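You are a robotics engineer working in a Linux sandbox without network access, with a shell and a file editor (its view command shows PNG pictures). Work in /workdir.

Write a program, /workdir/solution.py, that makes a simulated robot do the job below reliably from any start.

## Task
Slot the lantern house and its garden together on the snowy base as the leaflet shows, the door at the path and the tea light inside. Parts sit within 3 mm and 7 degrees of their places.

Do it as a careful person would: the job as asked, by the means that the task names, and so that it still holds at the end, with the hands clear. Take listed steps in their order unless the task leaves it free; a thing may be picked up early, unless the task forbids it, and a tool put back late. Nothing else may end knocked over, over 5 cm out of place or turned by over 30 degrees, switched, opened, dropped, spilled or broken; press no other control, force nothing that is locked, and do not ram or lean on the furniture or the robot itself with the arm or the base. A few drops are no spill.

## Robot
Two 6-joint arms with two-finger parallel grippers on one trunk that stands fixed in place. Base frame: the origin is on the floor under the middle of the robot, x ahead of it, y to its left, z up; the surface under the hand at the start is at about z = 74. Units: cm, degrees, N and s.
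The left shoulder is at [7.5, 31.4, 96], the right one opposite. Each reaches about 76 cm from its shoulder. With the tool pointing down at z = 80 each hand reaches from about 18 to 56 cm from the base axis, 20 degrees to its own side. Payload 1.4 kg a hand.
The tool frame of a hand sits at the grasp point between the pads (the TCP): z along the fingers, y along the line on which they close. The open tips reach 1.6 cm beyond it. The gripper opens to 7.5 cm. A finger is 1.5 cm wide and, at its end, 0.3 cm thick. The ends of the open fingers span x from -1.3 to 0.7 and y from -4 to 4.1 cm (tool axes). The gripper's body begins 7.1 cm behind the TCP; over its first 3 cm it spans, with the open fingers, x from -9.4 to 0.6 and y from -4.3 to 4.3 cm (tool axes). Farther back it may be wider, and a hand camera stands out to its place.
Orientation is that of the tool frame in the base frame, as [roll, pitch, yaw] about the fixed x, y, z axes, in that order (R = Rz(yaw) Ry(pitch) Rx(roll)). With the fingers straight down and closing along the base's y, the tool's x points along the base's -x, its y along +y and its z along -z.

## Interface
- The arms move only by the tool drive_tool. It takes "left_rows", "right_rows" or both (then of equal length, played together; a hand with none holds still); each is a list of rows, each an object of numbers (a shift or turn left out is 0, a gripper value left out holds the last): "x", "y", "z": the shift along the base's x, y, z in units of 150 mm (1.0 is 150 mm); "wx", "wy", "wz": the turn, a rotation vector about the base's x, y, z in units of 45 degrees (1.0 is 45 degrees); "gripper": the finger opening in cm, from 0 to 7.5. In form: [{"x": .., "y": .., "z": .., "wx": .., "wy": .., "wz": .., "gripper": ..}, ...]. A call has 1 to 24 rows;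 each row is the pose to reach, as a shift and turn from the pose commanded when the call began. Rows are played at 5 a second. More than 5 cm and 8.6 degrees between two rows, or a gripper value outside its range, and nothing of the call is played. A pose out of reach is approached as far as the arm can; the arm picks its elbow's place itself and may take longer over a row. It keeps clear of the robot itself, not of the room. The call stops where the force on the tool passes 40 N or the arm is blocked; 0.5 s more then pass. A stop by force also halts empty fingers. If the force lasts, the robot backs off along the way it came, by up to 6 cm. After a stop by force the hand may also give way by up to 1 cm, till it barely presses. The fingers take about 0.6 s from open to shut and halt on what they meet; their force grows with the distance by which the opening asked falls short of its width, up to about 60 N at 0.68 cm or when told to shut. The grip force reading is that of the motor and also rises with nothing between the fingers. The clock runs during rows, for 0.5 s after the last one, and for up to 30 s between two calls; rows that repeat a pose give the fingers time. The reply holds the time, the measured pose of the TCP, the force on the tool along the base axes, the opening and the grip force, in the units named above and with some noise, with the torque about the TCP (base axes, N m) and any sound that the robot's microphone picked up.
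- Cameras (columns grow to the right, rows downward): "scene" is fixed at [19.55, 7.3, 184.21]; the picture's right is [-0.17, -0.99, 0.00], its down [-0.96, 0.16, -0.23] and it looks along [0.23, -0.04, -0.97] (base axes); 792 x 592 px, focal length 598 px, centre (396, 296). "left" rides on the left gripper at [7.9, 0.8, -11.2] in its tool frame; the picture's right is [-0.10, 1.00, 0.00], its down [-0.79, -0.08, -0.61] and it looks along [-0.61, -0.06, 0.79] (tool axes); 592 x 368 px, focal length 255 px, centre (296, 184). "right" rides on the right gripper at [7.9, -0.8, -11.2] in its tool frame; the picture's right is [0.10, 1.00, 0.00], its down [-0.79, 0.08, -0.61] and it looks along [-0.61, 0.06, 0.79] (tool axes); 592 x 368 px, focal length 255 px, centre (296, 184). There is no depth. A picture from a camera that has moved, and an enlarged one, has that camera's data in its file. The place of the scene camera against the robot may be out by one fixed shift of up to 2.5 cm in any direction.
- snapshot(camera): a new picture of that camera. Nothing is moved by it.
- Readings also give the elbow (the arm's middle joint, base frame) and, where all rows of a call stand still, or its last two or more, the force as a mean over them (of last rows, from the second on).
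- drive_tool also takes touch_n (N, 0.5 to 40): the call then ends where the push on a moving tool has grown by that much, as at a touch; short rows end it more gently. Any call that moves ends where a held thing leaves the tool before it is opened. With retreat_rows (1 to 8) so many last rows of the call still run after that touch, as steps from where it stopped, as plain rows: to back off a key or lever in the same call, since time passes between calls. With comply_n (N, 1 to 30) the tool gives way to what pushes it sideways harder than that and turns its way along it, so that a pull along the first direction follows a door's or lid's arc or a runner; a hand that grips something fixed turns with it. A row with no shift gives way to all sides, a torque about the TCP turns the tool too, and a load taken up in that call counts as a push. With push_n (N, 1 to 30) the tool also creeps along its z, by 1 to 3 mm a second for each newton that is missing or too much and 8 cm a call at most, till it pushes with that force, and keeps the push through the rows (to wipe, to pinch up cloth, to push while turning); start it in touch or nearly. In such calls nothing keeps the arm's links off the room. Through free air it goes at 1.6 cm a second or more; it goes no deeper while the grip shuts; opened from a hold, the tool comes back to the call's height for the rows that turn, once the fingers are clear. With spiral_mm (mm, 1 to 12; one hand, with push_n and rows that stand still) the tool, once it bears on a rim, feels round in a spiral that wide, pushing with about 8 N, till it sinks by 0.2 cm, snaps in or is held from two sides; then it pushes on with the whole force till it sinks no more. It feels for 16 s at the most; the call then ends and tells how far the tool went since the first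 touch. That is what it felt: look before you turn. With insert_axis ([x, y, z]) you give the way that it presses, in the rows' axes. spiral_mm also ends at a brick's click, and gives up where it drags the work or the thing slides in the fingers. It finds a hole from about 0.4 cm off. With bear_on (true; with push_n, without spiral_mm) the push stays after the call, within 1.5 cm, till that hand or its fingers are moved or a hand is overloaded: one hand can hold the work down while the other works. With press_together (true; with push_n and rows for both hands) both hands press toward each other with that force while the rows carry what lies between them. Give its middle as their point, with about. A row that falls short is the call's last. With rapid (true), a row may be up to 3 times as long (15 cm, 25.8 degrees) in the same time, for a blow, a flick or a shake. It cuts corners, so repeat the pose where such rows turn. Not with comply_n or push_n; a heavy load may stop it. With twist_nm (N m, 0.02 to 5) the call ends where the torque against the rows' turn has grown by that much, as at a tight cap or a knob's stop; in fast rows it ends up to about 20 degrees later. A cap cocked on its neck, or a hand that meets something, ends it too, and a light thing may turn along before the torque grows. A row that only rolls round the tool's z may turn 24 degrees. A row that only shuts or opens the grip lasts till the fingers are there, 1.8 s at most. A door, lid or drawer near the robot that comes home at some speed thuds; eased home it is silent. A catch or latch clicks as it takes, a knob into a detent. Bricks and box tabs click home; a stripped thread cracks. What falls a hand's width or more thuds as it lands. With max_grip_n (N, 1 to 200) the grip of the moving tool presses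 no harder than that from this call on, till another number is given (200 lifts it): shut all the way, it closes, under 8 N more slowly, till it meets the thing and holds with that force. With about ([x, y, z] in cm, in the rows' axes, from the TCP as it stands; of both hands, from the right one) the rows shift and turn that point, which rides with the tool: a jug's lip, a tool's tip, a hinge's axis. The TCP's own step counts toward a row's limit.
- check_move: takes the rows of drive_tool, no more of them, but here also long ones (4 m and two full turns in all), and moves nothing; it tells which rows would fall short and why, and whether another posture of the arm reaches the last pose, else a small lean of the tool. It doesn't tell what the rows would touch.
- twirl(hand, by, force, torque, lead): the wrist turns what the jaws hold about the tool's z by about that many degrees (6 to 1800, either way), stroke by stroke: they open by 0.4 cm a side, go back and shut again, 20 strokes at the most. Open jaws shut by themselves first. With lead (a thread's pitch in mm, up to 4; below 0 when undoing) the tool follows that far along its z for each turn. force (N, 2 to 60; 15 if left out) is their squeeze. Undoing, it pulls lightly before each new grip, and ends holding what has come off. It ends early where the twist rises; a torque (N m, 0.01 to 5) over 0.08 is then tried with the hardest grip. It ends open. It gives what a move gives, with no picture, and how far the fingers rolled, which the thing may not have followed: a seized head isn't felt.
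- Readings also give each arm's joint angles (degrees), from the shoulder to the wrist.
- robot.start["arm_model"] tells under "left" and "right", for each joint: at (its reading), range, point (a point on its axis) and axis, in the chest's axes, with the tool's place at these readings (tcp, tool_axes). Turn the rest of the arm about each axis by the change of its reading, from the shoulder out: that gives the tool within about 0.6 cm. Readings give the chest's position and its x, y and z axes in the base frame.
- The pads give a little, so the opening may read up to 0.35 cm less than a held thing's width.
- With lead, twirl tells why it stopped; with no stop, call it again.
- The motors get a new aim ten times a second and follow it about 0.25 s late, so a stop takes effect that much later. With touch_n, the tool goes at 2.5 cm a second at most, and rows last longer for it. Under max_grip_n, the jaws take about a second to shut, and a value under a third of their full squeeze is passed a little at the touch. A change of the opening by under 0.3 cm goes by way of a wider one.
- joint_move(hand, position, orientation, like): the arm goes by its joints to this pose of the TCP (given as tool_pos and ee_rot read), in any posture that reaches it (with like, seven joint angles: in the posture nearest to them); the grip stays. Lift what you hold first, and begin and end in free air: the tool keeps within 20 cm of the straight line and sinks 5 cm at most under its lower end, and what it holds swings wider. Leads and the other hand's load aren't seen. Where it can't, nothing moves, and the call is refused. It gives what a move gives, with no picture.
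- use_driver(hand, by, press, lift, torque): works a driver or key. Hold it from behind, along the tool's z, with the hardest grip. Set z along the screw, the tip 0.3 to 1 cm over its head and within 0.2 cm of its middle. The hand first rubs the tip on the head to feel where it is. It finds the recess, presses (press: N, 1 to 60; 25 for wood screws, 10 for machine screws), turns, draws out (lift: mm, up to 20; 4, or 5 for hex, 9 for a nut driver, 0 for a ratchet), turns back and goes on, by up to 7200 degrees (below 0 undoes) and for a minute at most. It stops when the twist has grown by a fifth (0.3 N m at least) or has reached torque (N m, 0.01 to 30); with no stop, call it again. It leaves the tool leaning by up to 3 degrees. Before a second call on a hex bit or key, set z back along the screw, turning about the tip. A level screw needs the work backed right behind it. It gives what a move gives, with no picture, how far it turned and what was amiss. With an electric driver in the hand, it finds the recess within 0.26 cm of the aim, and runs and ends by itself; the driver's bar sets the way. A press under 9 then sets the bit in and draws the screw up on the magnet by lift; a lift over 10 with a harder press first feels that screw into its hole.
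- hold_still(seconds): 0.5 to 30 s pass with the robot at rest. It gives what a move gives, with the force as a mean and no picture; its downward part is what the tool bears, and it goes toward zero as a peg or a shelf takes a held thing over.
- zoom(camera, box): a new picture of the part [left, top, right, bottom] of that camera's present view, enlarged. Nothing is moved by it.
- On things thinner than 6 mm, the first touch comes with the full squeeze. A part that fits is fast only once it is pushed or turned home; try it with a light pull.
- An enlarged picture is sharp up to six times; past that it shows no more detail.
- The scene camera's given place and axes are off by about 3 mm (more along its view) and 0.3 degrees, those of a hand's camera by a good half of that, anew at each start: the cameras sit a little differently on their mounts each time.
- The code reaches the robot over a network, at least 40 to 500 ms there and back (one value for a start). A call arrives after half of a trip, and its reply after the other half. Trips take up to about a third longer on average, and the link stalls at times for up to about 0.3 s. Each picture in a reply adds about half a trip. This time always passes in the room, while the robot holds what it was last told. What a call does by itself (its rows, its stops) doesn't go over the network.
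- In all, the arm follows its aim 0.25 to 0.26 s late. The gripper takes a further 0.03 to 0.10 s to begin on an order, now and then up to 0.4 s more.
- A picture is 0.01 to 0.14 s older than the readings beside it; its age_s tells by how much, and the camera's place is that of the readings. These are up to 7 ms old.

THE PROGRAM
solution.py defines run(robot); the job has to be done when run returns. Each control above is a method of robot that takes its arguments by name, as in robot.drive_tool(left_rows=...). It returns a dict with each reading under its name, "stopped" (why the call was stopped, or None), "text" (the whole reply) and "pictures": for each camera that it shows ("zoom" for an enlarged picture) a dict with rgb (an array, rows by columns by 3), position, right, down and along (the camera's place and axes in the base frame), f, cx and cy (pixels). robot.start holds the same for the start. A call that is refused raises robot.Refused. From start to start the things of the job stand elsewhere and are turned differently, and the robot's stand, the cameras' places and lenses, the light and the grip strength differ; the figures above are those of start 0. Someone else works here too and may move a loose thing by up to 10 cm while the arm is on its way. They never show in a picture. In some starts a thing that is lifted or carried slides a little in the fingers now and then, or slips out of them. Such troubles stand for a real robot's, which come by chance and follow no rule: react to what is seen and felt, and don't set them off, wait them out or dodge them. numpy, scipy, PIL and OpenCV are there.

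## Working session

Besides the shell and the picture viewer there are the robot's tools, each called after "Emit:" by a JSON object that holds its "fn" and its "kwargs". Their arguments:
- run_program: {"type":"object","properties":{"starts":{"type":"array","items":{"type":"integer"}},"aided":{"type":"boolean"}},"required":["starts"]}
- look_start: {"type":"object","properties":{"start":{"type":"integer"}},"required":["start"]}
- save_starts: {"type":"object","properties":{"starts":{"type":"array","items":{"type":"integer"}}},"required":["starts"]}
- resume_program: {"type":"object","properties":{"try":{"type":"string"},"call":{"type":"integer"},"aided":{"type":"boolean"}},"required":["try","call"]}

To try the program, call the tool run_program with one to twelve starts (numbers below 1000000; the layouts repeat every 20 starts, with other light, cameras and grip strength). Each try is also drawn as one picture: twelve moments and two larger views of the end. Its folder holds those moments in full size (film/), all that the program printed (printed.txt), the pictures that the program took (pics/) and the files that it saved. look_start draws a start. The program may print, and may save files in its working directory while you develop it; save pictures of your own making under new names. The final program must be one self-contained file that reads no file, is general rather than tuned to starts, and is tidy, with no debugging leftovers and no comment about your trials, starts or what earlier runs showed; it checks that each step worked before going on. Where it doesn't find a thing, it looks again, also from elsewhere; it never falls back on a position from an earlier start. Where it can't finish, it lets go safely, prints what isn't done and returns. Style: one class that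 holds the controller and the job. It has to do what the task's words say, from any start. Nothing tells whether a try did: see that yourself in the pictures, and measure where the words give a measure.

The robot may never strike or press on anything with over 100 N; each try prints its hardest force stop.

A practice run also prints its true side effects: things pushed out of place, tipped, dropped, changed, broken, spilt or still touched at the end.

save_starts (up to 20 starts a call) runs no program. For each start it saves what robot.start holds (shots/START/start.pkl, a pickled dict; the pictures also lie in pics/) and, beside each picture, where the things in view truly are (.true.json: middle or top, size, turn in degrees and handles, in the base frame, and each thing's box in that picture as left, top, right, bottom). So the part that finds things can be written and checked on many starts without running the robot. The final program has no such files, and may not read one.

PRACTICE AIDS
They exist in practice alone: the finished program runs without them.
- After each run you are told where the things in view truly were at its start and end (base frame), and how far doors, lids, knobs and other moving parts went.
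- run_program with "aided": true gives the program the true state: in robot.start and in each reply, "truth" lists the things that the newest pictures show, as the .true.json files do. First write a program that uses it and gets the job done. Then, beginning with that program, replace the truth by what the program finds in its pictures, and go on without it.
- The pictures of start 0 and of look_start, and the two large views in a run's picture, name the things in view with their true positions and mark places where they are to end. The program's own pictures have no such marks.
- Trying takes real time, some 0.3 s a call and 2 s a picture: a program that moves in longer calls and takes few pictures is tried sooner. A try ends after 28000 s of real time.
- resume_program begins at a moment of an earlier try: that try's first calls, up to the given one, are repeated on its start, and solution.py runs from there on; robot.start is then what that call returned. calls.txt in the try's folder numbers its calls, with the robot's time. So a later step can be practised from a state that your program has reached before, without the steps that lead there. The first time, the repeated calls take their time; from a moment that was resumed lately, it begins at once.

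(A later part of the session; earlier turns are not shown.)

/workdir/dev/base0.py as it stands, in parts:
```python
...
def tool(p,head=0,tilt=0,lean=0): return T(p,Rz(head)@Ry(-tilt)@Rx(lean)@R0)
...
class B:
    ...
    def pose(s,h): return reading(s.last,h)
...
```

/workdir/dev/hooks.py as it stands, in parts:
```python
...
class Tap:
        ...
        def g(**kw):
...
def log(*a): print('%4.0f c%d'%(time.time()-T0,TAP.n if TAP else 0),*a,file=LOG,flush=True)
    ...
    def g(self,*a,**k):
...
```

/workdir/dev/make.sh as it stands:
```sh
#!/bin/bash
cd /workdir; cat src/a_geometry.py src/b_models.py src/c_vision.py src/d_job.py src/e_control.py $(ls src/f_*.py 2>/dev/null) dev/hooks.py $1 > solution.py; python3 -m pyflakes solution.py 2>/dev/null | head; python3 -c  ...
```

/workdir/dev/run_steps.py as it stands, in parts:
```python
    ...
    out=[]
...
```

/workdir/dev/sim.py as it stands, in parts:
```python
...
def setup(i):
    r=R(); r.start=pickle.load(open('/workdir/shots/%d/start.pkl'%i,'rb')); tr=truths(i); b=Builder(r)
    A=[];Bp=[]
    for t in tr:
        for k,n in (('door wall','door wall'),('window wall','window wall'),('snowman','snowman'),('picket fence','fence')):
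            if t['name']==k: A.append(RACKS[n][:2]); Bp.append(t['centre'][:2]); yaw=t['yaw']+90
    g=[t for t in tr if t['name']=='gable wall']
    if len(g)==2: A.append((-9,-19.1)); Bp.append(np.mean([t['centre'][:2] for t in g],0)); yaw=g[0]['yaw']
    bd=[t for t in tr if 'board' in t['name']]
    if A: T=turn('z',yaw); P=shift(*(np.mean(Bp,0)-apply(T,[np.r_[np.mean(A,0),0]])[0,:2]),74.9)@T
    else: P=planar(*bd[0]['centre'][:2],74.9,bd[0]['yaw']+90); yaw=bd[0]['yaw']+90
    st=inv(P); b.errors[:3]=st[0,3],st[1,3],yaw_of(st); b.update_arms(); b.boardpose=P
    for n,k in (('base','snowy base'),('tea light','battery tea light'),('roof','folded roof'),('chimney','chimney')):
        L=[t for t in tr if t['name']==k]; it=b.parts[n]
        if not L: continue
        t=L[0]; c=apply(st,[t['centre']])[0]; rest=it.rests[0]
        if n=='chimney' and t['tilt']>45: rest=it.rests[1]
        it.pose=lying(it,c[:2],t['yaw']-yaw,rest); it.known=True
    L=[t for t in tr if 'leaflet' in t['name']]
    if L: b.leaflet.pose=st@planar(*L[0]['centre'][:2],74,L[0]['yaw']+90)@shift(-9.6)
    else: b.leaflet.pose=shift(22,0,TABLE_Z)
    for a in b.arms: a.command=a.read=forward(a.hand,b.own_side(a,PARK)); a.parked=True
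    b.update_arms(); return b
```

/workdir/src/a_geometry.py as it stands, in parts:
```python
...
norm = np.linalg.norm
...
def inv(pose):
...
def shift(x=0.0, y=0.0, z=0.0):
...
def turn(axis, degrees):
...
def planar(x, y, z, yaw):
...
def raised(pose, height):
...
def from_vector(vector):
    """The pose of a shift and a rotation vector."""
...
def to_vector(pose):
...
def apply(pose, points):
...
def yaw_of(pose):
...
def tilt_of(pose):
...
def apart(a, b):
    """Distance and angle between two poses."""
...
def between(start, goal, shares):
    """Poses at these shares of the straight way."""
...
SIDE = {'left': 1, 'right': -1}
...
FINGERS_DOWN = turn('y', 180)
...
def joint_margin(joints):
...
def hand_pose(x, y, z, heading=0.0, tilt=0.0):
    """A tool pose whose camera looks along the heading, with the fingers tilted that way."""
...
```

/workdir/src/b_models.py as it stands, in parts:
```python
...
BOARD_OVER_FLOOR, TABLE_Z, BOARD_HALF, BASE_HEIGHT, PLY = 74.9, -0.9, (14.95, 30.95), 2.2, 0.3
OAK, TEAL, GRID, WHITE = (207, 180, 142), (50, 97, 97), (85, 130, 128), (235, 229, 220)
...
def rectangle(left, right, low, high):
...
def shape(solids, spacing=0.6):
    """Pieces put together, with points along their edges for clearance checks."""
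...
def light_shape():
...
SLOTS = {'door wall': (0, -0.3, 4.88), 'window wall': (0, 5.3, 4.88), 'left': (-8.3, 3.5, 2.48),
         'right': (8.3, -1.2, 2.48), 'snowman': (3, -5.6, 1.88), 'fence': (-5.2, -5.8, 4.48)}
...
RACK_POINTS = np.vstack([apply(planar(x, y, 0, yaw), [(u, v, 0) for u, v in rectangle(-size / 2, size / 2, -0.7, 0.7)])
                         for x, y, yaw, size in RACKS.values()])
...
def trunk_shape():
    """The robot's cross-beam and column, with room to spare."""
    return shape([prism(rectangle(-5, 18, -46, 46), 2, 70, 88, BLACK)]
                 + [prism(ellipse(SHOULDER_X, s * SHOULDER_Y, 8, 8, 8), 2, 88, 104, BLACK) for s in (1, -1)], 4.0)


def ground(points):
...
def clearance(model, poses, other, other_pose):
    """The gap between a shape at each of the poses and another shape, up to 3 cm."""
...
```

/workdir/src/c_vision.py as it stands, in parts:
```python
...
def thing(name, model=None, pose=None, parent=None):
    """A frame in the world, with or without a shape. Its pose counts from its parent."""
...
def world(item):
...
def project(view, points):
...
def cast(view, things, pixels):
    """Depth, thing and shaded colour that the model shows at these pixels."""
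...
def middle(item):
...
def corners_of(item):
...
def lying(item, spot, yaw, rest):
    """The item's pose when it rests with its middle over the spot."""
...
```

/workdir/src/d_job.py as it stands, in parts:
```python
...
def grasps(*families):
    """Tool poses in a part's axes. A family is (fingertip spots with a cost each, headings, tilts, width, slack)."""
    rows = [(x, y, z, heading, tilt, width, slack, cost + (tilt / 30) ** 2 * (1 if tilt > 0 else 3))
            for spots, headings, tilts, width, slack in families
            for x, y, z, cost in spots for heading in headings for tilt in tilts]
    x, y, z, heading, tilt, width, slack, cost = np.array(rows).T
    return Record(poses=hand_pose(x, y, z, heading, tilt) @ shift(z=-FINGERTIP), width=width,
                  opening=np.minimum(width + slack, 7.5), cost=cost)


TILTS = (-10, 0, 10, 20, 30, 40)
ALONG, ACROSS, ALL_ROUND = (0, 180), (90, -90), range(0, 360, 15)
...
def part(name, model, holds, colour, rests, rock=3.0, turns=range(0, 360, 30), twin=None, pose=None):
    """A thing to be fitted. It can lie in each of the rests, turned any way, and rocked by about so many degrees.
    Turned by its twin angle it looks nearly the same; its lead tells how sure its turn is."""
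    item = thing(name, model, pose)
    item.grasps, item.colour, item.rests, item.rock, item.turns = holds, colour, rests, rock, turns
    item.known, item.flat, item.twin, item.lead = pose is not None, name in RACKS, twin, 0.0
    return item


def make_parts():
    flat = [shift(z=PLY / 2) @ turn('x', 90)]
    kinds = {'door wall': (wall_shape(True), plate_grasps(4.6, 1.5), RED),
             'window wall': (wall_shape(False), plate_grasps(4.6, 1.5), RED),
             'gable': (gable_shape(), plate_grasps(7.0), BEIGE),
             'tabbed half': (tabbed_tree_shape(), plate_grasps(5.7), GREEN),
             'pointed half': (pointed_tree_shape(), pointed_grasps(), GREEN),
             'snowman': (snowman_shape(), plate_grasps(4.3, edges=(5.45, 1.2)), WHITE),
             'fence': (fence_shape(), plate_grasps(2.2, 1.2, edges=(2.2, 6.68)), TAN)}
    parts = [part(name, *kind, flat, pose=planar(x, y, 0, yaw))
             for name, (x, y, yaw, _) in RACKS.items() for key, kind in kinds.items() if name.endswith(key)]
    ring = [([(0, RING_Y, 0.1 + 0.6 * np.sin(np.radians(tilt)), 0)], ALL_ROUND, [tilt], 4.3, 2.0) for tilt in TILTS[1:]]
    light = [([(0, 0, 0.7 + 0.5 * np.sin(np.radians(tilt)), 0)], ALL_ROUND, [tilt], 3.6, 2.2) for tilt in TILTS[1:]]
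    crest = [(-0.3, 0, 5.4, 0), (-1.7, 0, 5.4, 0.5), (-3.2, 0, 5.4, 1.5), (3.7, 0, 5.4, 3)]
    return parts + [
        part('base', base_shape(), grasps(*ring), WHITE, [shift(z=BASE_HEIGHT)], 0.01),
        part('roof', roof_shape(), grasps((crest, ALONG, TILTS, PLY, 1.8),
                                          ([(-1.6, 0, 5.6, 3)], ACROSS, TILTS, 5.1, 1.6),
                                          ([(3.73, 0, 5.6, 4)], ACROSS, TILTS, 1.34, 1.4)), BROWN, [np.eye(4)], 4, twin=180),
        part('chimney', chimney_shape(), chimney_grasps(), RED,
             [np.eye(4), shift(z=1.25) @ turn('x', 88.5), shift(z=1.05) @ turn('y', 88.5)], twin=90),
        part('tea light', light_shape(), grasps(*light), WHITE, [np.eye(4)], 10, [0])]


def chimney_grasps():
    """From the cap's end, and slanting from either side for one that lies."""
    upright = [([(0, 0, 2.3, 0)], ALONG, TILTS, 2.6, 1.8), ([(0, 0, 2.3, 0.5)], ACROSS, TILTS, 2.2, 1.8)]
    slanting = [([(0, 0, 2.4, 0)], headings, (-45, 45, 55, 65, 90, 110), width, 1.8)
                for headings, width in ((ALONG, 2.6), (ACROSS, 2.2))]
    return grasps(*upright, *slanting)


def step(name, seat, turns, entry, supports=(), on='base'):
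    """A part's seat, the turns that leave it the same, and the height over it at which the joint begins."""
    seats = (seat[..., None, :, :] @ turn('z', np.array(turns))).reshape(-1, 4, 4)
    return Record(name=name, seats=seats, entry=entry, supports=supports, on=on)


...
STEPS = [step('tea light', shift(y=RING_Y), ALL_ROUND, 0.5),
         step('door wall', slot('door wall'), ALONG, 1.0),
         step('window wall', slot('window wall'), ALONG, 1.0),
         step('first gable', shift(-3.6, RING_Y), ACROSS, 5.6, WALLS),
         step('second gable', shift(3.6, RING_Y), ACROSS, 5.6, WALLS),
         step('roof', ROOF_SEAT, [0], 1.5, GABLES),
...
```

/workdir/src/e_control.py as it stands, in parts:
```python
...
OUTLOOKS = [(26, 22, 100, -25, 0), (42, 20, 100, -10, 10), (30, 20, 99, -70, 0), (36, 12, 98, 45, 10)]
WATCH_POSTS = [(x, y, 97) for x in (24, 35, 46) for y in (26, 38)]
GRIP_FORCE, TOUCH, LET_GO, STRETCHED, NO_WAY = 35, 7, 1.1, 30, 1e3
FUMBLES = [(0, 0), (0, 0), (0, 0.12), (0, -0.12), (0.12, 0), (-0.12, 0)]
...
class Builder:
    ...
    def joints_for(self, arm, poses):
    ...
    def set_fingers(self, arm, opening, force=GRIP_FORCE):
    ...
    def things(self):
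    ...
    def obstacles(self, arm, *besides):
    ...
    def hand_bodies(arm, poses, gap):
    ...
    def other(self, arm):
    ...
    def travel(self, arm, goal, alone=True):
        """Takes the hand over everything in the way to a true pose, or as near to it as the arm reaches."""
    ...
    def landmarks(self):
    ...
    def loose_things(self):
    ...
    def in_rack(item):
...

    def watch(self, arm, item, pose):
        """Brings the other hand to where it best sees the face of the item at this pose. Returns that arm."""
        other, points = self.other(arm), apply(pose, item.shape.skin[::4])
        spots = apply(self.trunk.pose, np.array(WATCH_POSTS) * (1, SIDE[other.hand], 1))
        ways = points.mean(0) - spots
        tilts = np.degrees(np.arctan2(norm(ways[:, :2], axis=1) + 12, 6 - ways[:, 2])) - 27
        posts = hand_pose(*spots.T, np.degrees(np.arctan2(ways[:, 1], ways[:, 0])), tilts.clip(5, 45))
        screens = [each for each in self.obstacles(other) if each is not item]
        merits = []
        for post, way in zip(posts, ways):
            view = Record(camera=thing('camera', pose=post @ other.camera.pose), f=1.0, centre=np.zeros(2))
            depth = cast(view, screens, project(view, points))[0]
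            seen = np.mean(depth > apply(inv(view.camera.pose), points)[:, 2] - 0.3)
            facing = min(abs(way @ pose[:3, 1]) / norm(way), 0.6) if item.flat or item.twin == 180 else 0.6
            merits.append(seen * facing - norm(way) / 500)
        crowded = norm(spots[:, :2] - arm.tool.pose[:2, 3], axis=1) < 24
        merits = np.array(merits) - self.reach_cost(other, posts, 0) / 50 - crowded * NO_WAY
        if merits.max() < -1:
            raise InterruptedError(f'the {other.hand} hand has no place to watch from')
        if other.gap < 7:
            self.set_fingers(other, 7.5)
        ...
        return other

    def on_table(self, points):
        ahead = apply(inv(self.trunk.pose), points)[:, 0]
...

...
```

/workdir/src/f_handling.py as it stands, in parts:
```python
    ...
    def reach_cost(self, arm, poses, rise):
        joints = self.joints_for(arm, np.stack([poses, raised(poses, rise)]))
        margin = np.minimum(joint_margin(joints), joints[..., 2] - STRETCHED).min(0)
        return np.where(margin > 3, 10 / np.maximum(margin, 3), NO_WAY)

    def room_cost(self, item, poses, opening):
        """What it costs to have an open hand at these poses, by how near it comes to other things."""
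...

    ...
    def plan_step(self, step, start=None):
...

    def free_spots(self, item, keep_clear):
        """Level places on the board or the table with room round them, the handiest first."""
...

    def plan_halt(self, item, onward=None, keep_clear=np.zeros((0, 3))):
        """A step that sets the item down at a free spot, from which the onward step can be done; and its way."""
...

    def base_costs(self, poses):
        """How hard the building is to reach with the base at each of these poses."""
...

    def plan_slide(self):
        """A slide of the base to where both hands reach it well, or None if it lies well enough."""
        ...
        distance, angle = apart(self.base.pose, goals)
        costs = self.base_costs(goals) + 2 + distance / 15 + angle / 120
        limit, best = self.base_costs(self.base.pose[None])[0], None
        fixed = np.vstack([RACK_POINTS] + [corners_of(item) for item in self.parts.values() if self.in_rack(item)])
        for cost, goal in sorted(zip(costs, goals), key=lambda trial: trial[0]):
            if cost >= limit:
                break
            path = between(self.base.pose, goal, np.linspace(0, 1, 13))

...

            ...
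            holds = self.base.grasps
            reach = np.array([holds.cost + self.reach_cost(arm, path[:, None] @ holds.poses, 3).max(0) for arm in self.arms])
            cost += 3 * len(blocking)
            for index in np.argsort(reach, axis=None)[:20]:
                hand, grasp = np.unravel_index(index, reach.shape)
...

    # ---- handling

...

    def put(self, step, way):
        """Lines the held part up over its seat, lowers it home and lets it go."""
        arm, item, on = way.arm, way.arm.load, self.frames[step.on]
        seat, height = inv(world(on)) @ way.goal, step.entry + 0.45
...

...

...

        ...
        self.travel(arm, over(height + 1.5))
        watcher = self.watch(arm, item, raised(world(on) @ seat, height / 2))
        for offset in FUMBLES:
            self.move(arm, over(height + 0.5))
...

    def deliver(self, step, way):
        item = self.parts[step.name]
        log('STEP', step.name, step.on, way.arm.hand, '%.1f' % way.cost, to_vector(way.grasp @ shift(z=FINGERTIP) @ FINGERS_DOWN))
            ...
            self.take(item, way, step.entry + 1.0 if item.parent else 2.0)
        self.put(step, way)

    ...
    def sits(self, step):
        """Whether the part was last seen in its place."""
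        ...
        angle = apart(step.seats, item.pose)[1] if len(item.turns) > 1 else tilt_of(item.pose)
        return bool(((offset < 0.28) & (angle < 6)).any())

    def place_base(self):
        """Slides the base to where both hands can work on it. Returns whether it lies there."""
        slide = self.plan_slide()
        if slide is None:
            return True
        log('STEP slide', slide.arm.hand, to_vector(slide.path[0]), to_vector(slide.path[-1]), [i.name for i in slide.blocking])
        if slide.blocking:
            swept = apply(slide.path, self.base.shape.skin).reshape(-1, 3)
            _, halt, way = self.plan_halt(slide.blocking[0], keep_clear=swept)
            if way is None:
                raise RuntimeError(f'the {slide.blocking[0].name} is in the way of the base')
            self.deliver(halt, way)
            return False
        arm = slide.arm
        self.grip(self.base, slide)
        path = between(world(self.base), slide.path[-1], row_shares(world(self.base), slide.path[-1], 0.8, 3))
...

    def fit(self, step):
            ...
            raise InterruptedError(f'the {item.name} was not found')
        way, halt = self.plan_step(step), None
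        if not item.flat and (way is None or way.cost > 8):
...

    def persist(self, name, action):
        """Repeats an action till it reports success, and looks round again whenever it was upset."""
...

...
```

```bash
cd /workdir; python3 - <<'EOF'
import re
p='src/b_models.py'; s=open(p).read()
s=s.replace('"""The robot\'s cross-beam and column, with room to spare."""','"""The robot\'s cross-beam and shoulders."""').replace('rectangle(-5, 18, -46, 46), 2, 70, 88','rectangle(-5, 16.5, -46, 46), 2, 70, 87')
open(p,'w').write(s)

p='src/e_control.py'; s=open(p).read()
s=s.replace("WATCH_POSTS = [(x, y, 97) for x in (24, 35, 46) for y in (26, 38)]","WATCH_POSTS = np.array([(x, y, 98) for x in (22, 30, 38, 46) for y in (2, 14, 26, 38, 50)])")
a=s.index("    def watch(self"); b=s.index("    def on_table(self")
s=s[:a]+'''    def vantage(self, arm, item, pose):
        """The hand pose from which the camera best sees the face of the item at this pose."""
        points, busy = apply(pose, item.shape.skin[::4]), self.other(arm)
        spots = apply(self.trunk.pose, WATCH_POSTS * (1, SIDE[arm.hand], 1))
        wrist = apply(inv(self.trunk.pose) @ busy.tool.pose, [(0, 0, 0), (-4, 0, -20), (8, 0, -12)])
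        aside = SIDE[arm.hand] * (apply(inv(self.trunk.pose), spots)[:, None, 1] - wrist[:, 1])
        spots = spots[aside.min(1) > min(16, aside.min(1).max() - 1)]
        ways = points.mean(0) - spots
        headings = np.degrees(np.arctan2(ways[:, 1], ways[:, 0]))[:, None] + np.repeat([-30, -15, 0, 15, 30], 5)
        posts = hand_pose(*spots.T[..., None], headings, np.tile([0, 10, 20, 32, 45], 5))
        seen = apply(inv(posts @ arm.camera.pose), points.mean(0)[None])[..., 0, :]
        off_centre = norm((seen[..., :2] / seen[..., 2:] - (0, -0.38)) / (0.8, 0.25), axis=-1)
        costs = self.reach_cost(arm, posts, 0) / 20 + off_centre ** 4 / 20
        screens, best = [each for each in self.obstacles(arm) if each is not item], []
        for post, cost in zip(posts[np.arange(len(posts)), costs.argmin(1)], costs.min(1)):
            view = Record(camera=thing('camera', pose=post @ arm.camera.pose), f=1.0, centre=np.zeros(2))
            way = points.mean(0) - view.camera.pose[:3, 3]
            free = cast(view, screens, project(view, points))[0] > apply(inv(view.camera.pose), points)[:, 2] - 0.3
            facing = min(abs(way @ pose[:3, 1]) / norm(way), 0.6) if item.flat or item.twin == 180 else 0.6
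            best.append((free.mean() * facing - norm(way) / 300 - cost, post))
        return max(best, key=lambda trial: trial[0])[1]

    def watch(self, arm, item, pose):
        """Brings this hand to where it sees the item at this pose."""
        if arm.gap < 7:
            self.set_fingers(arm, 7.5)
        self.travel(arm, self.vantage(arm, item, pose), alone=False)

'''+s[b:]
open(p,'w').write(s)

p='src/f_handling.py'; s=open(p).read()
a=s.index("    def room_cost(self"); b=s.index("    def free_spots(self")
s=s[:a]+'''    def reach_costs(self, poses, rise):
        return np.array([self.reach_cost(arm, poses, rise) for arm in self.arms])

    def room_cost(self, item, poses, opening):
        """What it costs to have an open hand at these poses, by how near it comes to other things."""
        others = [other for other in self.landmarks() + [self.leaflet, self.trunk] if other is not item]
        gap = self.room(self.hand_bodies(self.arms[0], poses, opening), others)
        return np.where(gap > 0.1, 2 * np.maximum(1 - gap, 0) ** 2, NO_WAY)

    def with_room(self, item, costs, poses, openings, enough=40):
        """Adds the cost of the room to each arm's costs, from the cheapest on till enough are possible."""
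        least, room = costs.min(0).ravel(), np.full(costs[0].size, NO_WAY)
        poses, openings = poses.reshape(-1, 4, 4), np.broadcast_to(openings, costs[0].shape).ravel()
        order = np.argsort(least)[:min((least < NO_WAY).sum(), 800)]
        for first in range(0, len(order), 80):
            some = order[first:first + 80]
            room[some] = self.room_cost(item, poses[some], openings[some])
            if (room < NO_WAY).sum() >= enough:
                break
        return costs + room.reshape(costs[0].shape)

    def holder(self, item):
        return next((arm for arm in self.arms if arm.load is item), None)

    def holds_at(self, item, pose):
        """The item's grasps, with what each costs each arm where the item lies at this pose."""
        holds, picks = item.grasps, pose @ item.grasps.poses
        costs = self.with_room(item, holds.cost + self.reach_costs(picks, 3), picks, holds.opening, 200)
        return Record(poses=holds.poses, width=holds.width, opening=holds.opening, cost=costs)

    def holds_now(self, item):
        holder = self.holder(item)
        if holder is None:
            return self.holds_at(item, world(item))
        return Record(poses=inv(item.pose)[None], width=np.array([holder.width]), opening=np.zeros(1),
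                      cost=np.array([[0.0 if arm is holder else NO_WAY] for arm in self.arms]))

    def seat_costs(self, step, holds, enough=40):
        """The step's goals, and the cost of reaching them for each arm, goal and grasp."""
        goals = world(self.frames[step.on]) @ step.seats
        puts = goals[:, None] @ holds.poses
        costs = holds.cost[..., None, :] + self.reach_costs(puts, step.entry + 1.5)
        return goals, self.with_room(self.parts[step.name], costs, puts, holds.width + LET_GO, enough)

    def plan(self, step, holds):
        """The cheapest way to do the step with one of these holds; it costs NO_WAY or more if there is none."""
        goals, costs = self.seat_costs(step, holds)
        hand, goal, grasp = np.unravel_index(costs.argmin(), costs.shape)
        return Record(cost=costs.min(), step=step, arm=self.arms[hand], goal=goals[goal], grasp=holds.poses[grasp],
                      width=holds.width[grasp], opening=holds.opening[grasp])

'''+s[b:]
a=s.index("    def plan_halt(self"); b=s.index("    def base_costs(self")
s=s[:a]+'''    def cheapest_at(self, poses, grasps, costs):
        """For each pose of an item, the least cost of reaching it with one of the grasps that the costs allow."""
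        totals = [np.full(len(poses), NO_WAY)]
        for arm, own in zip(self.arms, costs):
            for grasp in np.argsort(own)[:min((own < NO_WAY).sum(), 60)]:
                hands = poses @ grasps[grasp]
                above = np.min([apply(hands, model.corners)[..., 2].min(1) for model in (arm.tool.shape, arm.fingers[0].shape)], 0)
                totals.append(own[grasp] + self.reach_cost(arm, hands, 3) + NO_WAY * (above < ground(poses[:, :3, 3])))
        return np.min(totals, 0)

    def plan_halt(self, item, onward=None, keep_clear=np.zeros((0, 3))):
        """A way to set the item down at a free spot, from which the onward step can be done."""
        holds = self.holds_now(item)
        poses = np.array([lying(item, spot, yaw, rest) for spot in self.free_spots(item, keep_clear)[:60:2]
                          for rest in item.rests for yaw in range(0, 360, 30)])
        costs, best = self.cheapest_at(poses, holds.poses, holds.cost), Record(cost=NO_WAY)
        if onward:
            costs += self.cheapest_at(poses, item.grasps.poses, self.seat_costs(onward, item.grasps, 200)[1].min(1))
        for index in np.argsort(costs)[:40]:
            if costs[index] + 0.5 > best.cost:
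                break
            way = self.plan(step(item.name, poses[index], [0], 0.2, on='board'), holds)
            if onward and way.cost < best.cost:
                way.cost += self.plan(onward, self.holds_at(item, way.goal)).cost
            best = way if way.cost < best.cost else best
        return best

    def rehearse(self, pose):
        """The cost of the whole building with the base at this pose."""
        before, total = [(item, item.pose, item.parent) for item in self.parts.values()], 0
        self.base.pose = pose
        for each in STEPS:
            item = self.parts[each.name]
            total += min(self.plan(each, self.holds_now(item) if item.flat else item.grasps).cost, 30)
            item.pose, item.parent = each.seats[0], self.frames[each.on]
        for item, item.pose, item.parent in before:
            pass
        return total

'''+s[b:]
s=s.replace('''        costs = self.base_costs(goals) + 2 + distance / 15 + angle / 120
        limit, best = self.base_costs(self.base.pose[None])[0], None
''','''        efforts = 2 + distance / 15 + angle / 120
        guesses, limit, best, trials = self.base_costs(goals) + efforts, self.rehearse(self.base.pose), None, 0
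''')
s=s.replace('''        for cost, goal in sorted(zip(costs, goals), key=lambda trial: trial[0]):
            if cost >= limit:
                break
''','''        for guess, effort, goal in sorted(zip(guesses, efforts, goals), key=lambda trial: trial[0]):
            if guess >= limit or trials >= 8:
                break
''')
s=s.replace('''            cost += 3 * len(blocking)
            for index''','''            if guess + 3 * len(blocking) + reach.min() / 2 >= limit:
                continue
            cost, trials = self.rehearse(goal) + effort + 3 * len(blocking), trials + 1
            for index''')
s=s.replace("reach = np.array([holds.cost + self.reach_cost(arm, path[:, None] @ holds.poses, 3).max(0) for arm in self.arms])","reach = holds.cost + self.reach_costs(path[:, None] @ holds.poses, 3).max(1)")
s=s.replace('''        watcher = self.watch(arm, item, raised(world(on) @ seat, height / 2))
''','''        watcher = self.other(arm)
        self.watch(watcher, item, raised(world(on) @ seat, height / 2))
''')
s=s.replace('''    def put(self, step, way):''','''    def put(self, way):''').replace("arm, item, on = way.arm, way.arm.load, self.frames[step.on]","arm, item, step, on = way.arm, way.arm.load, way.step, self.frames[way.step.on]")
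s=s.replace('''    def deliver(self, step, way):
        item = self.parts[step.name]''','''    def deliver(self, way):
        step, item = way.step, self.parts[way.step.name]''').replace("self.put(step, way)","self.put(way)")
s=s.replace('''            _, halt, way = self.plan_halt(slide.blocking[0], keep_clear=swept)
            if way is None:''','''            way = self.plan_halt(slide.blocking[0], keep_clear=swept)
            if way.cost >= NO_WAY:''').replace("self.deliver(halt, way)","self.deliver(way)")
a=s.index("        way, halt = self.plan_step(step), None"); b=s.index("    def persist(self")
s=s[:a]+'''        way = self.plan(step, self.holds_now(item))
        if not item.flat and way.cost > 8:
            way = min(way, self.plan_halt(item, step), key=lambda each: each.cost)
        if way.cost >= NO_WAY:
            raise InterruptedError(f'no hand can bring the {item.name} to its place')
        self.deliver(way)
        return way.step is step and self.sits(step)

'''+s[b:]
open(p,'w').write(s)

p='dev/sim.py'; s=open(p).read()
s=s.replace("it.pose=lying(it,c[:2],t['yaw']-yaw,rest); it.known=True","""it.pose=lying(it,c[:2],t['yaw']-yaw,rest); it.known=True
        if 3<t['tilt']<45:
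            k=(abs(c[:2])-BOARD_HALF).argmax(); out=np.zeros(3); out[k]=np.sign(c[k]); m=middle(it)
            it.pose=shift(*c)@from_vector(np.r_[0,0,0,np.cross([0,0,1],out)*t['tilt']])@shift(*-m)@it.pose""")
open(p,'w').write(s)
EOF
cat > dev/plan_all.py <<'EOF'
import sys; sys.path.insert(0,'/workdir')
from dev.sim import *
import time
for i in map(int,sys.argv[1:]):
    b=setup(i); t=time.time(); out=[]
    for k in range(5):
        sl=b.plan_slide()
        if sl is None: break
        if sl.blocking:
            w=b.plan_halt(sl.blocking[0],keep_clear=apply(sl.path,b.base.shape.skin).reshape(-1,3)); out.append('aside %s %.0f'%(sl.blocking[0].name,w.cost))
            if w.cost<NO_WAY: sl.blocking[0].pose=w.goal
        else: b.base.pose=sl.path[-1]; out.append('slide %s (%d %d %d)'%(sl.arm.hand[0],*b.base.pose[:2,3].round(),round(yaw_of(b.base.pose))))
    out.append('%.0fs'%(time.time()-t))
    for st in STEPS:
        it=b.parts[st.name]
        w=b.plan(st,b.holds_now(it))
        if not it.flat and w.cost>8:
            d=b.plan_halt(it,st)
            if d.cost<min(w.cost,NO_WAY): out.append('[%s%.0f]'%(d.arm.hand[0],d.cost)); it.pose=d.goal; w=b.plan(st,b.holds_now(it))
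        out.append('%s%.1f'%(w.arm.hand[0],w.cost) if w.cost<NO_WAY else 'NONE')
        it.parent=b.parts[st.on]; it.pose=st.seats[0]
    print(i,*out,'%.0fs'%(time.time()-t),flush=True)
EOF
cat > dev/pa.sh <<'EOF'
cd /workdir; python3 dev/plan_all.py 0 1 2 3 4 5 6 7 8 9 > /tmp/pa0.txt 2>&1 & python3 dev/plan_all.py 10 11 12 13 14 15 16 17 18 19 > /tmp/pa1.txt 2>&1; wait; cat /tmp/pa0.txt /tmp/pa1.txt
EOF
export OMP_NUM_THREADS=1; dev/make.sh dev/run_steps.py; bash dev/pa.sh
```

```text
0 slide l (-7 -2 150) 12s NONE l0.6 l0.6 r1.5 r1.1 r4.5 [r9] l0.7 l1.2 l1.1 r3.8 r4.0 l0.9 l0.8 13s
1 slide r (-7 -2 150) 12s NONE l0.7 l0.7 r0.8 r0.8 r1.0 l1.3 l1.6 l1.1 r2.2 r2.3 l0.8 l0.7 14s
2 slide l (-7 -2 105) 14s l1.9 l0.8 l0.6 r0.7 r0.9 r4.7 NONE l0.7 l1.1 r2.0 r2.8 l0.9 l0.7 15s
3 slide l (-1 -6 0) 14s l2.3 l2.2 l0.9 l0.8 l1.1 r4.5 r1.0 l1.2 l0.8 r2.1 r3.5 l0.7 l0.6 15s
4 slide l (-9 0 120) 14s l2.7 l0.6 l0.6 r0.9 r1.0 r1.4 l1.2 l0.8 l1.0 r2.2 r4.3 l0.8 l0.8 14s
5 slide l (-9 0 120) 13s NONE l0.7 l0.6 r0.9 r1.0 [r3] r1.5 r2.0 l0.8 l1.0 r2.3 r4.2 l0.9 l0.9 14s
6 aside roof 1 slide l (-5 -4 -15) 18s l2.1 l0.8 l0.6 l1.0 r1.2 r1.8 [l3] l0.7 l1.2 l0.8 r2.5 r3.7 l0.7 l0.6 19s
7 slide l (-5 2 90) 11s l2.0 l0.8 l0.6 l0.8 l0.8 r4.8 r1.6 l0.6 l0.7 r2.2 l3.0 l0.6 l0.6 11s
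8 6s l4.3 l0.6 l0.7 l0.8 l1.0 l5.7 l1.3 l0.7 l0.7 l3.9 l2.4 l0.6 l0.6 7s
9 aside chimney 1 slide l (-9 0 120) 13s l3.1 l0.7 l0.7 r1.2 r1.5 r5.3 l0.8 l1.7 l1.1 r3.3 r4.8 l1.7 l1.5 14s
10 6s l2.0 l0.9 l0.6 l0.7 l0.9 r1.6 [r3] l0.7 l1.4 l0.6 r2.7 l3.2 l0.6 l0.5 7s
11 6s l1.9 l0.8 l0.6 l0.8 l0.9 r1.0 r1.1 l0.7 l1.1 r4.3 r2.2 l0.6 l0.5 6s
12 7s l2.0 l0.9 l0.7 r0.9 r0.8 r0.8 NONE l1.6 l1.0 r2.4 r2.4 l0.7 l0.6 8s
13 slide r (-7 0 135) 12s l3.0 l0.7 l0.7 r0.9 r1.0 r1.4 l2.1 l1.9 l1.0 r2.5 r3.4 l1.1 l1.2 13s
14 slide l (-7 2 150) 15s l4.0 l0.7 l0.6 r0.9 r0.8 [r3] r1.1 NONE l1.0 l1.1 r2.3 r2.5 l0.8 l0.7 16s
15 slide l (-5 -2 -75) 15s l1.9 l0.9 l0.7 l0.9 r1.0 r1.1 l0.9 l1.1 l0.7 r4.2 r2.2 l0.6 l0.5 16s
16 slide l (-7 -4 150) 15s l2.2 l0.7 l0.7 r0.9 r0.8 r1.2 l2.6 l1.4 l1.1 r2.3 r2.4 l0.7 l0.7 15s
17 slide l (-7 -2 75) slide l (-7 0 150) 14s l3.0 l0.7 l0.7 r2.3 r1.6 [r3] l1.2 NONE l1.8 l1.1 r4.7 r4.8 l4.6 l1.9 16s
18 aside chimney 1 slide l (-9 2 120) 15s l2.5 l0.6 l0.6 r0.9 r1.0 r1.3 l1.0 l1.2 l1.0 r2.2 r4.0 l1.0 l1.1 16s
19 slide l (-1 -6 0) 11s l1.8 l1.8 l0.8 l0.8 l1.2 r0.8 l0.8 l1.1 l0.8 r2.1 r3.1 l0.7 l0.6 11s
```

```bash
cd /workdir; cat > /tmp/p2.py <<'EOF'
import sys; sys.path.insert(0,'/workdir')
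from dev.sim import *
def prep(i,pose,upto):
    b=setup(i)
    if pose: b.base.pose=planar(pose[0],pose[1],2.2,pose[2])
    for st in STEPS:
        if st.name==upto: return b,st
        it=b.parts[st.name]; it.parent=b.parts[st.on]; it.pose=st.seats[0]
def desc(g):
    R=(g@FINGERS_DOWN); f=g[:3,2]; y=g[:3,1]; h=np.degrees(np.arctan2(-y[0],y[1])); t=np.degrees(np.arctan2(f[0]*np.cos(np.radians(h))+f[1]*np.sin(np.radians(h)),-f[2])); return '%d/%d'%(round(h),round(t))
if __name__=='__main__':
  for i,pose in ((2,(-7,-2,105)),(12,None),(14,(-7,2,150)),(17,(-7,0,150))):
    b,st=prep(i,pose,'chimney'); it=b.parts['chimney']; h=b.holds_now(it)
    print(i,'picks',[(a,desc(h.poses[g]),round(h.cost[a,g],1)) for a,g in np.argwhere(h.cost<NO_WAY).tolist()])
    c=b.seat_costs(st,it.grasps,200)[1].min(1)
    print('   puts',[(a,desc(h.poses[g])) for a,g in np.argwhere(c<NO_WAY).tolist()])
    print('   spots',b.free_spots(it,np.zeros((0,3)))[:30].tolist())
EOF
python3 /tmp/p2.py 2>&1 | sed 's/np.float64//g'
```

```text
2 picks []
   puts [(0, '0/0'), (0, '0/10'), (0, '0/20'), (0, '0/30'), (0, '0/40'), (0, '180/0'), (0, '180/10'), (0, '180/20'), (0, '180/30'), (0, '180/40'), (0, '0/45'), (0, '0/55'), (0, '0/65'), (0, '180/45'), (0, '180/55'), (0, '180/65'), (1, '0/0'), (1, '0/10'), (1, '0/20'), (1, '0/30'), (1, '0/40'), (1, '180/0'), (1, '180/10'), (1, '180/20'), (1, '180/30'), (1, '180/40'), (1, '0/-45'), (1, '0/45'), (1, '0/55'), (1, '0/65'), (1, '180/-45'), (1, '180/45'), (1, '180/55'), (1, '180/65')]
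   spots [[9.0, 0.0], [9.0, 3.0], [9.0, 6.0], [9.0, -3.0], [12.0, -3.0], [12.0, 0.0], [12.0, -6.0], [12.0, 3.0], [12.0, -9.0], [9.0, 9.0], [6.0, -18.0], [12.0, 6.0], [12.0, -12.0], [6.0, 6.0], [12.0, 9.0], [3.0, -18.0], [9.0, -18.0], [12.0, -15.0], [6.0, -21.0], [9.0, -6.0], [6.0, 9.0], [9.0, -15.0], [12.0, 12.0], [12.0, -18.0], [9.0, -21.0], [6.0, 3.0], [0.0, -18.0], [12.0, -21.0], [9.0, -24.0], [6.0, 0.0]]
12 picks [(1, '-90/90', (10.6)), (1, '-90/110', (15.4))]
   puts [(0, '0/0'), (0, '0/10'), (0, '0/20'), (0, '0/30'), (0, '0/40'), (0, '180/0'), (0, '180/10'), (0, '180/20'), (0, '180/30'), (0, '180/40'), (0, '0/45'), (0, '180/45'), (1, '0/-10'), (1, '0/0'), (1, '0/10'), (1, '0/20'), (1, '0/30'), (1, '0/40'), (1, '180/-10'), (1, '180/0'), (1, '180/10'), (1, '180/20'), (1, '180/30'), (1, '180/40'), (1, '0/-45'), (1, '0/45'), (1, '180/-45'), (1, '180/45')]
   spots [[6.0, -21.0], [-9.0, 12.0], [9.0, -21.0], [-12.0, 12.0], [12.0, -21.0], [9.0, -24.0], [12.0, 12.0], [12.0, 9.0], [3.0, -21.0], [12.0, -24.0], [9.0, -27.0], [0.0, 9.0], [3.0, 9.0], [-3.0, 9.0], [6.0, -24.0], [6.0, 9.0], [12.0, -18.0], [-6.0, 9.0], [12.0, -27.0], [0.0, -18.0], [9.0, 9.0], [-6.0, 12.0], [-9.0, 9.0], [0.0, -21.0], [3.0, -18.0], [-6.0, -36.0], [-3.0, -36.0], [-12.0, 9.0], [-9.0, -36.0], [0.0, -36.0]]
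14 picks []
   puts [(0, '0/0'), (0, '0/10'), (0, '0/20'), (0, '0/30'), (0, '0/40'), (0, '180/0'), (0, '180/10'), (0, '180/20'), (0, '180/30'), (0, '180/40'), (0, '0/45'), (0, '0/55'), (0, '0/65'), (0, '180/45'), (0, '180/55'), (0, '180/65'), (1, '0/-10'), (1, '0/0'), (1, '0/10'), (1, '0/20'), (1, '0/30'), (1, '0/40'), (1, '180/-10'), (1, '180/0'), (1, '180/10'), (1, '180/20'), (1, '180/30'), (1, '180/40'), (1, '0/-45'), (1, '0/45'), (1, '0/55'), (1, '180/-45'), (1, '180/45'), (1, '180/55')]
   spots [[-18.0, -12.0], [-18.0, -9.0], [-18.0, -15.0], [9.0, -9.0], [3.0, -18.0], [6.0, -15.0], [-18.0, -18.0], [6.0, -12.0], [9.0, -12.0], [12.0, -3.0], [0.0, -18.0], [12.0, -6.0], [6.0, -18.0], [9.0, -15.0], [12.0, -9.0], [-18.0, -21.0], [9.0, -6.0], [12.0, -12.0], [12.0, 9.0], [6.0, -21.0], [9.0, -18.0], [12.0, -15.0], [3.0, -15.0], [12.0, 12.0], [9.0, -21.0], [12.0, -18.0], [-18.0, -6.0], [6.0, -9.0], [9.0, -24.0], [12.0, -21.0]]
17 picks []
   puts [(0, '0/0'), (0, '0/10'), (0, '0/20'), (0, '0/30'), (0, '0/40'), (0, '180/0'), (0, '180/10'), (0, '180/20'), (0, '180/30'), (0, '180/40'), (0, '0/45'), (0, '0/55'), (0, '0/65'), (0, '180/45'), (0, '180/55'), (0, '180/65')]
   spots [[-21.0, -12.0], [-18.0, -12.0], [-21.0, -15.0], [-24.0, -12.0], [-24.0, -9.0], [-24.0, -15.0], [-21.0, -18.0], [-18.0, -15.0], [-27.0, -12.0], [-24.0, -18.0], [-27.0, -9.0], [-21.0, -9.0], [-27.0, -15.0], [-21.0, -21.0], [-27.0, -6.0], [-27.0, -18.0], [-18.0, -18.0], [-24.0, -21.0], [-27.0, -21.0], [-21.0, -24.0], [-24.0, -24.0], [-18.0, -21.0], [-27.0, -24.0], [-21.0, -27.0], [-24.0, -27.0], [-27.0, 3.0], [-27.0, -27.0], [-18.0, -9.0], [-27.0, -3.0], [-21.0, -30.0]]
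```

```bash
cd /workdir; python3 - <<'EOF'
p='src/d_job.py'; s=open(p).read()
s=s.replace("slack, cost + (tilt / 30) ** 2 * (1 if tilt > 0 else 3))","slack, cost)")
s=s.replace("TILTS = (-10, 0, 10, 20, 30, 40)","TILTS = (-10, 0, 10, 20, 30, 40, 47)")
s=s.replace("""    light = [([(0, 0, 0.7 + 0.5 * np.sin(np.radians(tilt)), 0)], ALL_ROUND, [tilt], 3.6, 2.2) for tilt in TILTS[1:]]
""","")
s=s.replace("part('tea light', light_shape(), grasps(*light), WHITE, [np.eye(4)], 10, [0])]","part('tea light', light_shape(), light_grasps(), WHITE, [np.eye(4)], 10, [0])]")
a=s.index("def chimney_grasps"); b=s.index("def step(")
s=s[:a]+'''def light_grasps():
    """The fingertips stay above the ring; the steep tilts are for a light that leans."""
    return grasps(*[([(0.4 * sin, 0, 0.7 + 0.45 * abs(sin), 0)], ALL_ROUND, [tilt], 3.6, 2.2)
                    for tilt in (-20, *TILTS, 60, 72) for sin in [np.sin(np.radians(tilt))]])


def chimney_grasps():
    """From the cap's end, and slanting from either side for one that lies."""
    slanting = [([(0.5 * np.sign(tilt), 0, 2.3, 0.5)], headings, [tilt], width, 1.8)
                for headings, width in ((ALONG, 2.6), (ACROSS, 2.2))
                for tilt in (-105, -90, -75, -60, -50, -44, 54, 62, 75, 90, 105, 120)]
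    return grasps(([(0, 0, 2.3, 0), (0, 0, 3.0, 1)], ALONG, TILTS, 2.6, 1.8),
                  ([(0, 0, 2.3, 0.5), (0, 0, 3.0, 1.5)], ACROSS, TILTS, 2.2, 1.8), *slanting)


'''+s[b:]
open(p,'w').write(s)

p='src/f_handling.py'; s=open(p).read()
s=s.replace('''        joints = self.joints_for(arm, np.stack([poses, raised(poses, rise)]))
        margin = np.minimum(joint_margin(joints), joints[..., 2] - STRETCHED).min(0)
        return np.where(margin > 3, 10 / np.maximum(margin, 3), NO_WAY)
''','''        """What it costs to reach these poses and to rise from them, by the joints' limits and the hand's tilt."""
        joints = self.joints_for(arm, np.stack([poses, raised(poses, rise)]))
        margin = np.minimum(joint_margin(joints), joints[..., 2] - STRETCHED).min(0)
        tilt = ((180 - tilt_of(poses)) / 42) ** 2 * np.where(poses[..., 2, 0] > 0, 2, 1)
        return np.where(margin > 3, 10 / np.maximum(margin, 3) + tilt, NO_WAY)
''')
a=s.index("    def rehearse(self"); b=s.index("    def base_costs(self")
s=s[:a]+'''    def rehearse(self, pose):
        """The cost of the whole building with the base at this pose, and the things that it would shut in."""
        before, total, shut_in = [(item, item.pose, item.parent) for item in self.parts.values()], 0, []
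        self.base.pose = pose
        for each in STEPS:
            item = self.parts[each.name]
            holds = self.holds_now(item)
            cost = self.plan(each, holds).cost
            if cost > 8 and not item.flat:
                shut_in += [item] * bool(holds.cost.min() >= NO_WAY)
                cost = min(cost, self.plan(each, item.grasps).cost + 4)
            total += min(cost, 30)
            item.pose, item.parent = each.seats[0], self.frames[each.on]
        for item, pose, parent in before:
            item.pose, item.parent = pose, parent
        return total, shut_in

'''+s[b:]
a=s.index("    def plan_slide(self"); b=s.index("    # ---- handling")
s=s[:a]+'''    def sweeps(self, path, points):
        """Whether the base comes too near to the points along this path."""
        gaps = (abs(apply(inv(path), points)[..., :2]) - self.base.shape.high[:2]).max(2).min(1)
        return gaps.min() < min(1.0, gaps[0] - 0.05) or gaps[-1] < 1.0

    def plan_slide(self):
        """Where the base is best built on, how to slide it there, and what has to be moved out of the way first."""
        grid = np.mgrid[-9:4:2, -6:5:2, 0:360:15].reshape(3, -1)
        goals = planar(grid[0], grid[1], BASE_HEIGHT, grid[2])
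        slots = apply(goals, [(x, y, 0) for x, y, _ in SLOTS.values()])
        ahead = apply(inv(self.trunk.pose) @ goals, self.base.shape.corners)[..., 0].min(1)
        goals = goals[(abs(slots[..., 0]).max(1) < BOARD_HALF[0] - 1) & (ahead > 22)]
        distance, angle = apart(self.base.pose, goals)
        efforts, (limit, shut_in), trials = 2 + distance / 15 + angle / 120, self.rehearse(self.base.pose), 0
        best, holds = Record(arm=None, path=self.base.pose[None], blocking=shut_in), self.base.grasps
        fixed = np.vstack([RACK_POINTS] + [corners_of(item) for item in self.parts.values() if self.in_rack(item)])
        for guess, effort, goal in sorted(zip(self.base_costs(goals) + efforts, efforts, goals), key=lambda trial: trial[0]):
            if guess >= limit or trials >= 8:
                break
            path = between(self.base.pose, goal, np.linspace(0, 1, 13))
            if self.sweeps(path, fixed):
                continue
            blocking = [item for item in self.loose_things() if item is not self.base and self.sweeps(path, corners_of(item))]
            reach = (holds.cost + self.reach_costs(path[:, None] @ holds.poses, 3).max(1)) / 2 + 3 * len(blocking)
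            if guess + reach.min() >= limit:
                continue
            (cost, shut_in), trials = self.rehearse(goal), trials + 1
            for index in np.argsort(reach, axis=None)[:20]:
                hand, grasp = np.unravel_index(index, reach.shape)
                if cost + effort + reach[hand, grasp] >= limit:
                    break
                if self.room_cost(self.base, path @ holds.poses[grasp], holds.opening[grasp]).max() < NO_WAY:
                    limit = cost + effort + reach[hand, grasp]
                    best = Record(arm=self.arms[hand], path=path, blocking=blocking + shut_in, grasp=holds.poses[grasp],
                                  width=holds.width[grasp], opening=holds.opening[grasp])
        return best

'''+s[b:]
a=s.index("        slide = self.plan_slide()\n"); b=s.index("        arm = slide.arm\n")
s=s[:a]+'''        slide = self.plan_slide()
        log('STEP slide', slide.arm and slide.arm.hand, to_vector(slide.path[0]), to_vector(slide.path[-1]), [i.name for i in slide.blocking])
        for item in slide.blocking:
            swept = apply(slide.path @ np.diag([1.25, 1.35, 1, 1]), self.base.shape.skin).reshape(-1, 3)
            way = self.plan_halt(item, keep_clear=np.vstack([swept, apply(slide.path, self.base.shape.skin).reshape(-1, 3)]))
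            if way.cost >= NO_WAY:
                raise InterruptedError(f'no hand can move the {item.name} out of the way')
            self.deliver(way)
            return False
        if slide.arm is None:
            return True
'''+s[b:]
s=s.replace("(offset < 0.28) & (angle < 6)","(offset < 0.42) & (angle < 6.5)")
s=s.replace("for rest in item.rests for yaw in range(0, 360, 30)])","for rest in item.rests + item.leaning for yaw in range(0, 360, 30)])")
open(p,'w').write(s)
p='src/d_job.py'; s=open(p).read()
s=s.replace("    return item\n","    item.leaning = [shift(z=0.76) @ turn('y', 25)] * (name == 'tea light')\n    return item\n")
open(p,'w').write(s)
p='src/e_control.py'; s=open(p).read()
s=s.replace("35, 7, 1.1, 30, 1e3","35, 7, 1.1, 25, 1e3")
open(p,'w').write(s)
p='dev/plan_all.py'; s=open(p).read()
s=s.replace("        if sl is None: break\n","").replace("        else: b.base","        elif sl.arm is None: break\n        else: b.base").replace("keep_clear=apply(sl.path,b.base.shape.skin).reshape(-1,3)","keep_clear=np.vstack([apply(sl.path@m,b.base.shape.skin).reshape(-1,3) for m in (np.eye(4),np.diag([1.25,1.35,1,1]))])")
open(p,'w').write(s)
EOF
export OMP_NUM_THREADS=1; dev/make.sh dev/run_steps.py; bash dev/pa.sh
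```

```text
0 slide l (-7 -2 -105) 21s [l5] l1.9 l0.6 l0.7 l1.0 l1.3 r1.9 [r6] l1.1 l0.7 l0.8 l5.8 r2.6 l0.8 l0.7 24s
1 slide r (-7 -4 150) 18s l5.4 l0.7 l0.7 r0.8 r0.7 r1.1 l1.2 l1.7 l1.1 r2.2 r2.2 l0.9 l0.8 19s
2 slide l (-3 -2 135) 22s l1.9 l0.9 l0.7 r0.8 r0.8 r1.0 r1.7 l1.5 l1.1 r2.1 r2.5 l0.9 l0.7 24s
3 slide l (-1 -6 0) slide l (1 -6 -30) 25s l2.3 l2.5 l1.0 l0.9 r1.3 r1.2 r1.5 l1.2 l0.9 r2.4 r2.7 l0.7 l0.5 26s
4 slide l (-9 0 120) 20s l2.7 l0.6 l0.6 r0.9 r1.1 r1.2 l1.1 l0.8 l1.0 r2.2 r4.2 l0.8 l0.8 21s
5 slide l (-9 0 120) 16s NONE l0.7 l0.6 r1.0 r1.0 [r3] r1.3 r2.0 l0.8 l1.0 r2.3 r4.1 l0.9 l0.9 18s
6 aside roof 1 slide l (-7 -2 -75) 30s l2.0 l0.8 l0.7 l0.9 r1.1 r1.3 [l3] l1.3 l1.1 l0.7 r4.3 r2.2 l0.6 l0.5 32s
7 slide l (-7 -2 90) 16s l2.0 l0.8 l0.6 l0.8 l0.9 r4.3 r1.0 l0.6 l1.0 r2.1 l2.7 l0.6 l0.6 17s
8 slide l (-5 0 -105) 18s l3.9 l0.6 l0.6 l0.8 l0.8 r3.0 l1.1 l0.6 l0.6 l3.9 l2.3 l0.6 l0.6 19s
9 aside chimney 1 slide l (-9 0 120) 22s l3.4 l0.7 l0.7 r1.1 r1.5 r5.3 l1.6 l1.4 l1.1 r3.3 r4.8 l1.4 l1.4 23s
10 12s l2.0 l0.9 l0.6 l0.7 l0.9 r1.4 [r3] l0.7 l1.4 l0.6 r2.7 l2.8 l0.6 l0.5 14s
11 9s l1.9 l0.8 l0.6 l0.8 l0.9 r0.9 r1.1 l0.7 l1.1 r4.1 r2.2 l0.6 l0.5 10s
12 10s l1.9 l0.9 l0.7 r0.9 r0.8 r0.8 [l8] l0.8 l1.2 l1.0 r2.4 r2.4 l0.7 l0.6 12s
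13 slide r (-7 2 120) 21s l3.3 l0.6 l0.6 r1.0 r1.0 r1.3 l1.1 l1.6 l1.0 r2.3 r4.0 l1.1 l1.2 22s
14 slide l (-9 0 120) 19s l3.7 l0.7 l0.6 r0.7 r0.8 r1.5 NONE l0.8 l1.1 r2.0 r3.4 l0.9 l0.7 20s
15 slide l (-7 -2 -90) 22s l2.0 l0.9 l0.7 l0.9 r0.9 r1.0 l0.9 l1.1 l0.7 r4.6 r2.0 l0.6 l0.5 23s
16 slide l (-7 -4 150) 20s l2.2 l0.7 l0.7 r0.9 r0.8 r1.3 l2.5 l1.1 l1.1 r2.3 r2.4 l0.7 l0.7 21s
17 aside chimney 1000 aside chimney 1000 aside chimney 1000 aside chimney 1000 aside chimney 1000 44s l3.2 l1.2 l0.8 l1.3 l1.7 [r3] l1.5 NONE l1.9 l1.1 r3.8 l5.1 NONE l4.6 46s
18 aside chimney 1 slide l (-9 0 120) 26s l2.7 l0.6 l0.6 r0.9 r1.0 r1.1 r1.2 l1.6 l1.0 r2.1 r3.5 l1.0 l1.1 26s
19 slide l (-1 -6 0) 20s l1.9 l1.8 l0.8 l0.8 l1.2 r0.8 l0.8 l1.2 l0.8 r2.1 r3.1 l0.7 l0.6 21s
```

```bash
cd /workdir; cat > /tmp/p3.py <<'EOF'
import sys; sys.path.insert(0,'/workdir'); sys.path.insert(0,'/tmp')
from p2 import *
for i,pose,name in ((5,(-9,0,120),'tea light'),(14,(-9,0,120),'chimney'),(17,(-7,0,150),'chimney')):
    b,st=prep(i,pose,name); it=b.parts[name]; P=world(it)@it.grasps.poses; rc=b.reach_costs(P,3)
    print(i,name,middle(it),yaw_of(it.pose),'leaflet',to_vector(b.leaflet.pose))
    rows=[]
    for a,g in np.argwhere(rc<NO_WAY):
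        bodies=b.hand_bodies(b.arms[a],P[g:g+1],it.grasps.opening[g]); worst=(9,)
        for k,body in enumerate(bodies):
            worst=min(worst,(round(float(apply(body[1],body[0].corners)[...,2].min()-TABLE_Z),2),'table',k))
            for o in b.landmarks()+[b.leaflet,b.trunk]:
                if o is not it: worst=min(worst,(round(float(clearance(body[0],body[1],o.shape,world(o))[0]),2),o.name,k))
        rows.append((worst,int(a),desc(it.grasps.poses[g]),desc(P[g]),round(float(rc[a,g]),1)))
    for r in sorted(rows,reverse=True)[:8]: print('   ',r)
    J=b.joints_for(b.arms[0],P); print('  left elbow', [(desc(P[g]),J[g].round().tolist()) for g in np.argsort(-J[:,2])[:0]])
EOF
python3 /tmp/p3.py
```

```text
5 tea light [16.1 16.8  1.4] 97.19931687982253 leaflet [22.   0.  -0.9  0.   0.   0. ]
    ((0.87, 'table', 2), 0, '-75/60', '21/36', 1.3)
    ((0.86, 'second tabbed half', 0), 0, '-120/60', '-20/36', 1.1)
    ((0.68, 'board', 0), 0, '-75/72', '21/48', 1.6)
    ((-0.29, 'board', 0), 0, '-60/72', '35/52', 2.1)
    ((-0.31, 'first tabbed half', 0), 0, '-90/60', '7/34', 1.0)
    ((-0.32, 'first tabbed half', 0), 0, '-105/60', '-6/34', 0.9)
    ((-0.35, 'second tabbed half', 0), 0, '-120/72', '-20/48', 1.6)
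    ((-0.39, 'fence', 0), 0, '-135/60', '-34/40', 1.6)
  left elbow []
14 chimney [ -5.9 -34.5   0.4] -162.0 leaflet [22.   0.  -0.9  0.   0.   0. ]
    ((1.3, 'table', 1), 1, '90/-90', '-72/-1', 0.2)
    ((1.17, 'table', 1), 1, '90/-75', '-72/14', 0.4)
    ((1.15, 'table', 1), 1, '90/-105', '-72/-16', 0.6)
    ((1.14, 'table', 1), 1, '-90/105', '108/17', 3.2)
    ((0.51, 'first pointed half', 0), 1, '90/-60', '-72/29', 0.7)
    ((0.15, 'second pointed half', 1), 1, '-90/90', '108/2', 0.8)
    ((-0.09, 'first pointed half', 0), 1, '90/-50', '-72/39', 1.2)
    ((-0.4, 'second pointed half', 0), 1, '90/-44', '-72/45', 1.6)
  left elbow []
17 chimney [17.38 -5.92  1.1 ] 134.0 leaflet [22.   0.  -0.9  0.   0.   0. ]
    ((-0.03, 'board', 0), 0, '180/54', '-46/54', 2.2)
    ((-1.26, 'table', 0), 0, '180/62', '-46/62', 2.5)
    ((-4.55, 'table', 0), 1, '-90/75', '44/75', 3.9)
    ((-4.55, 'table', 0), 0, '180/75', '-46/75', 3.6)
    ((-7.9, 'table', 0), 1, '-90/90', '44/90', 5.3)
  left elbow []
```

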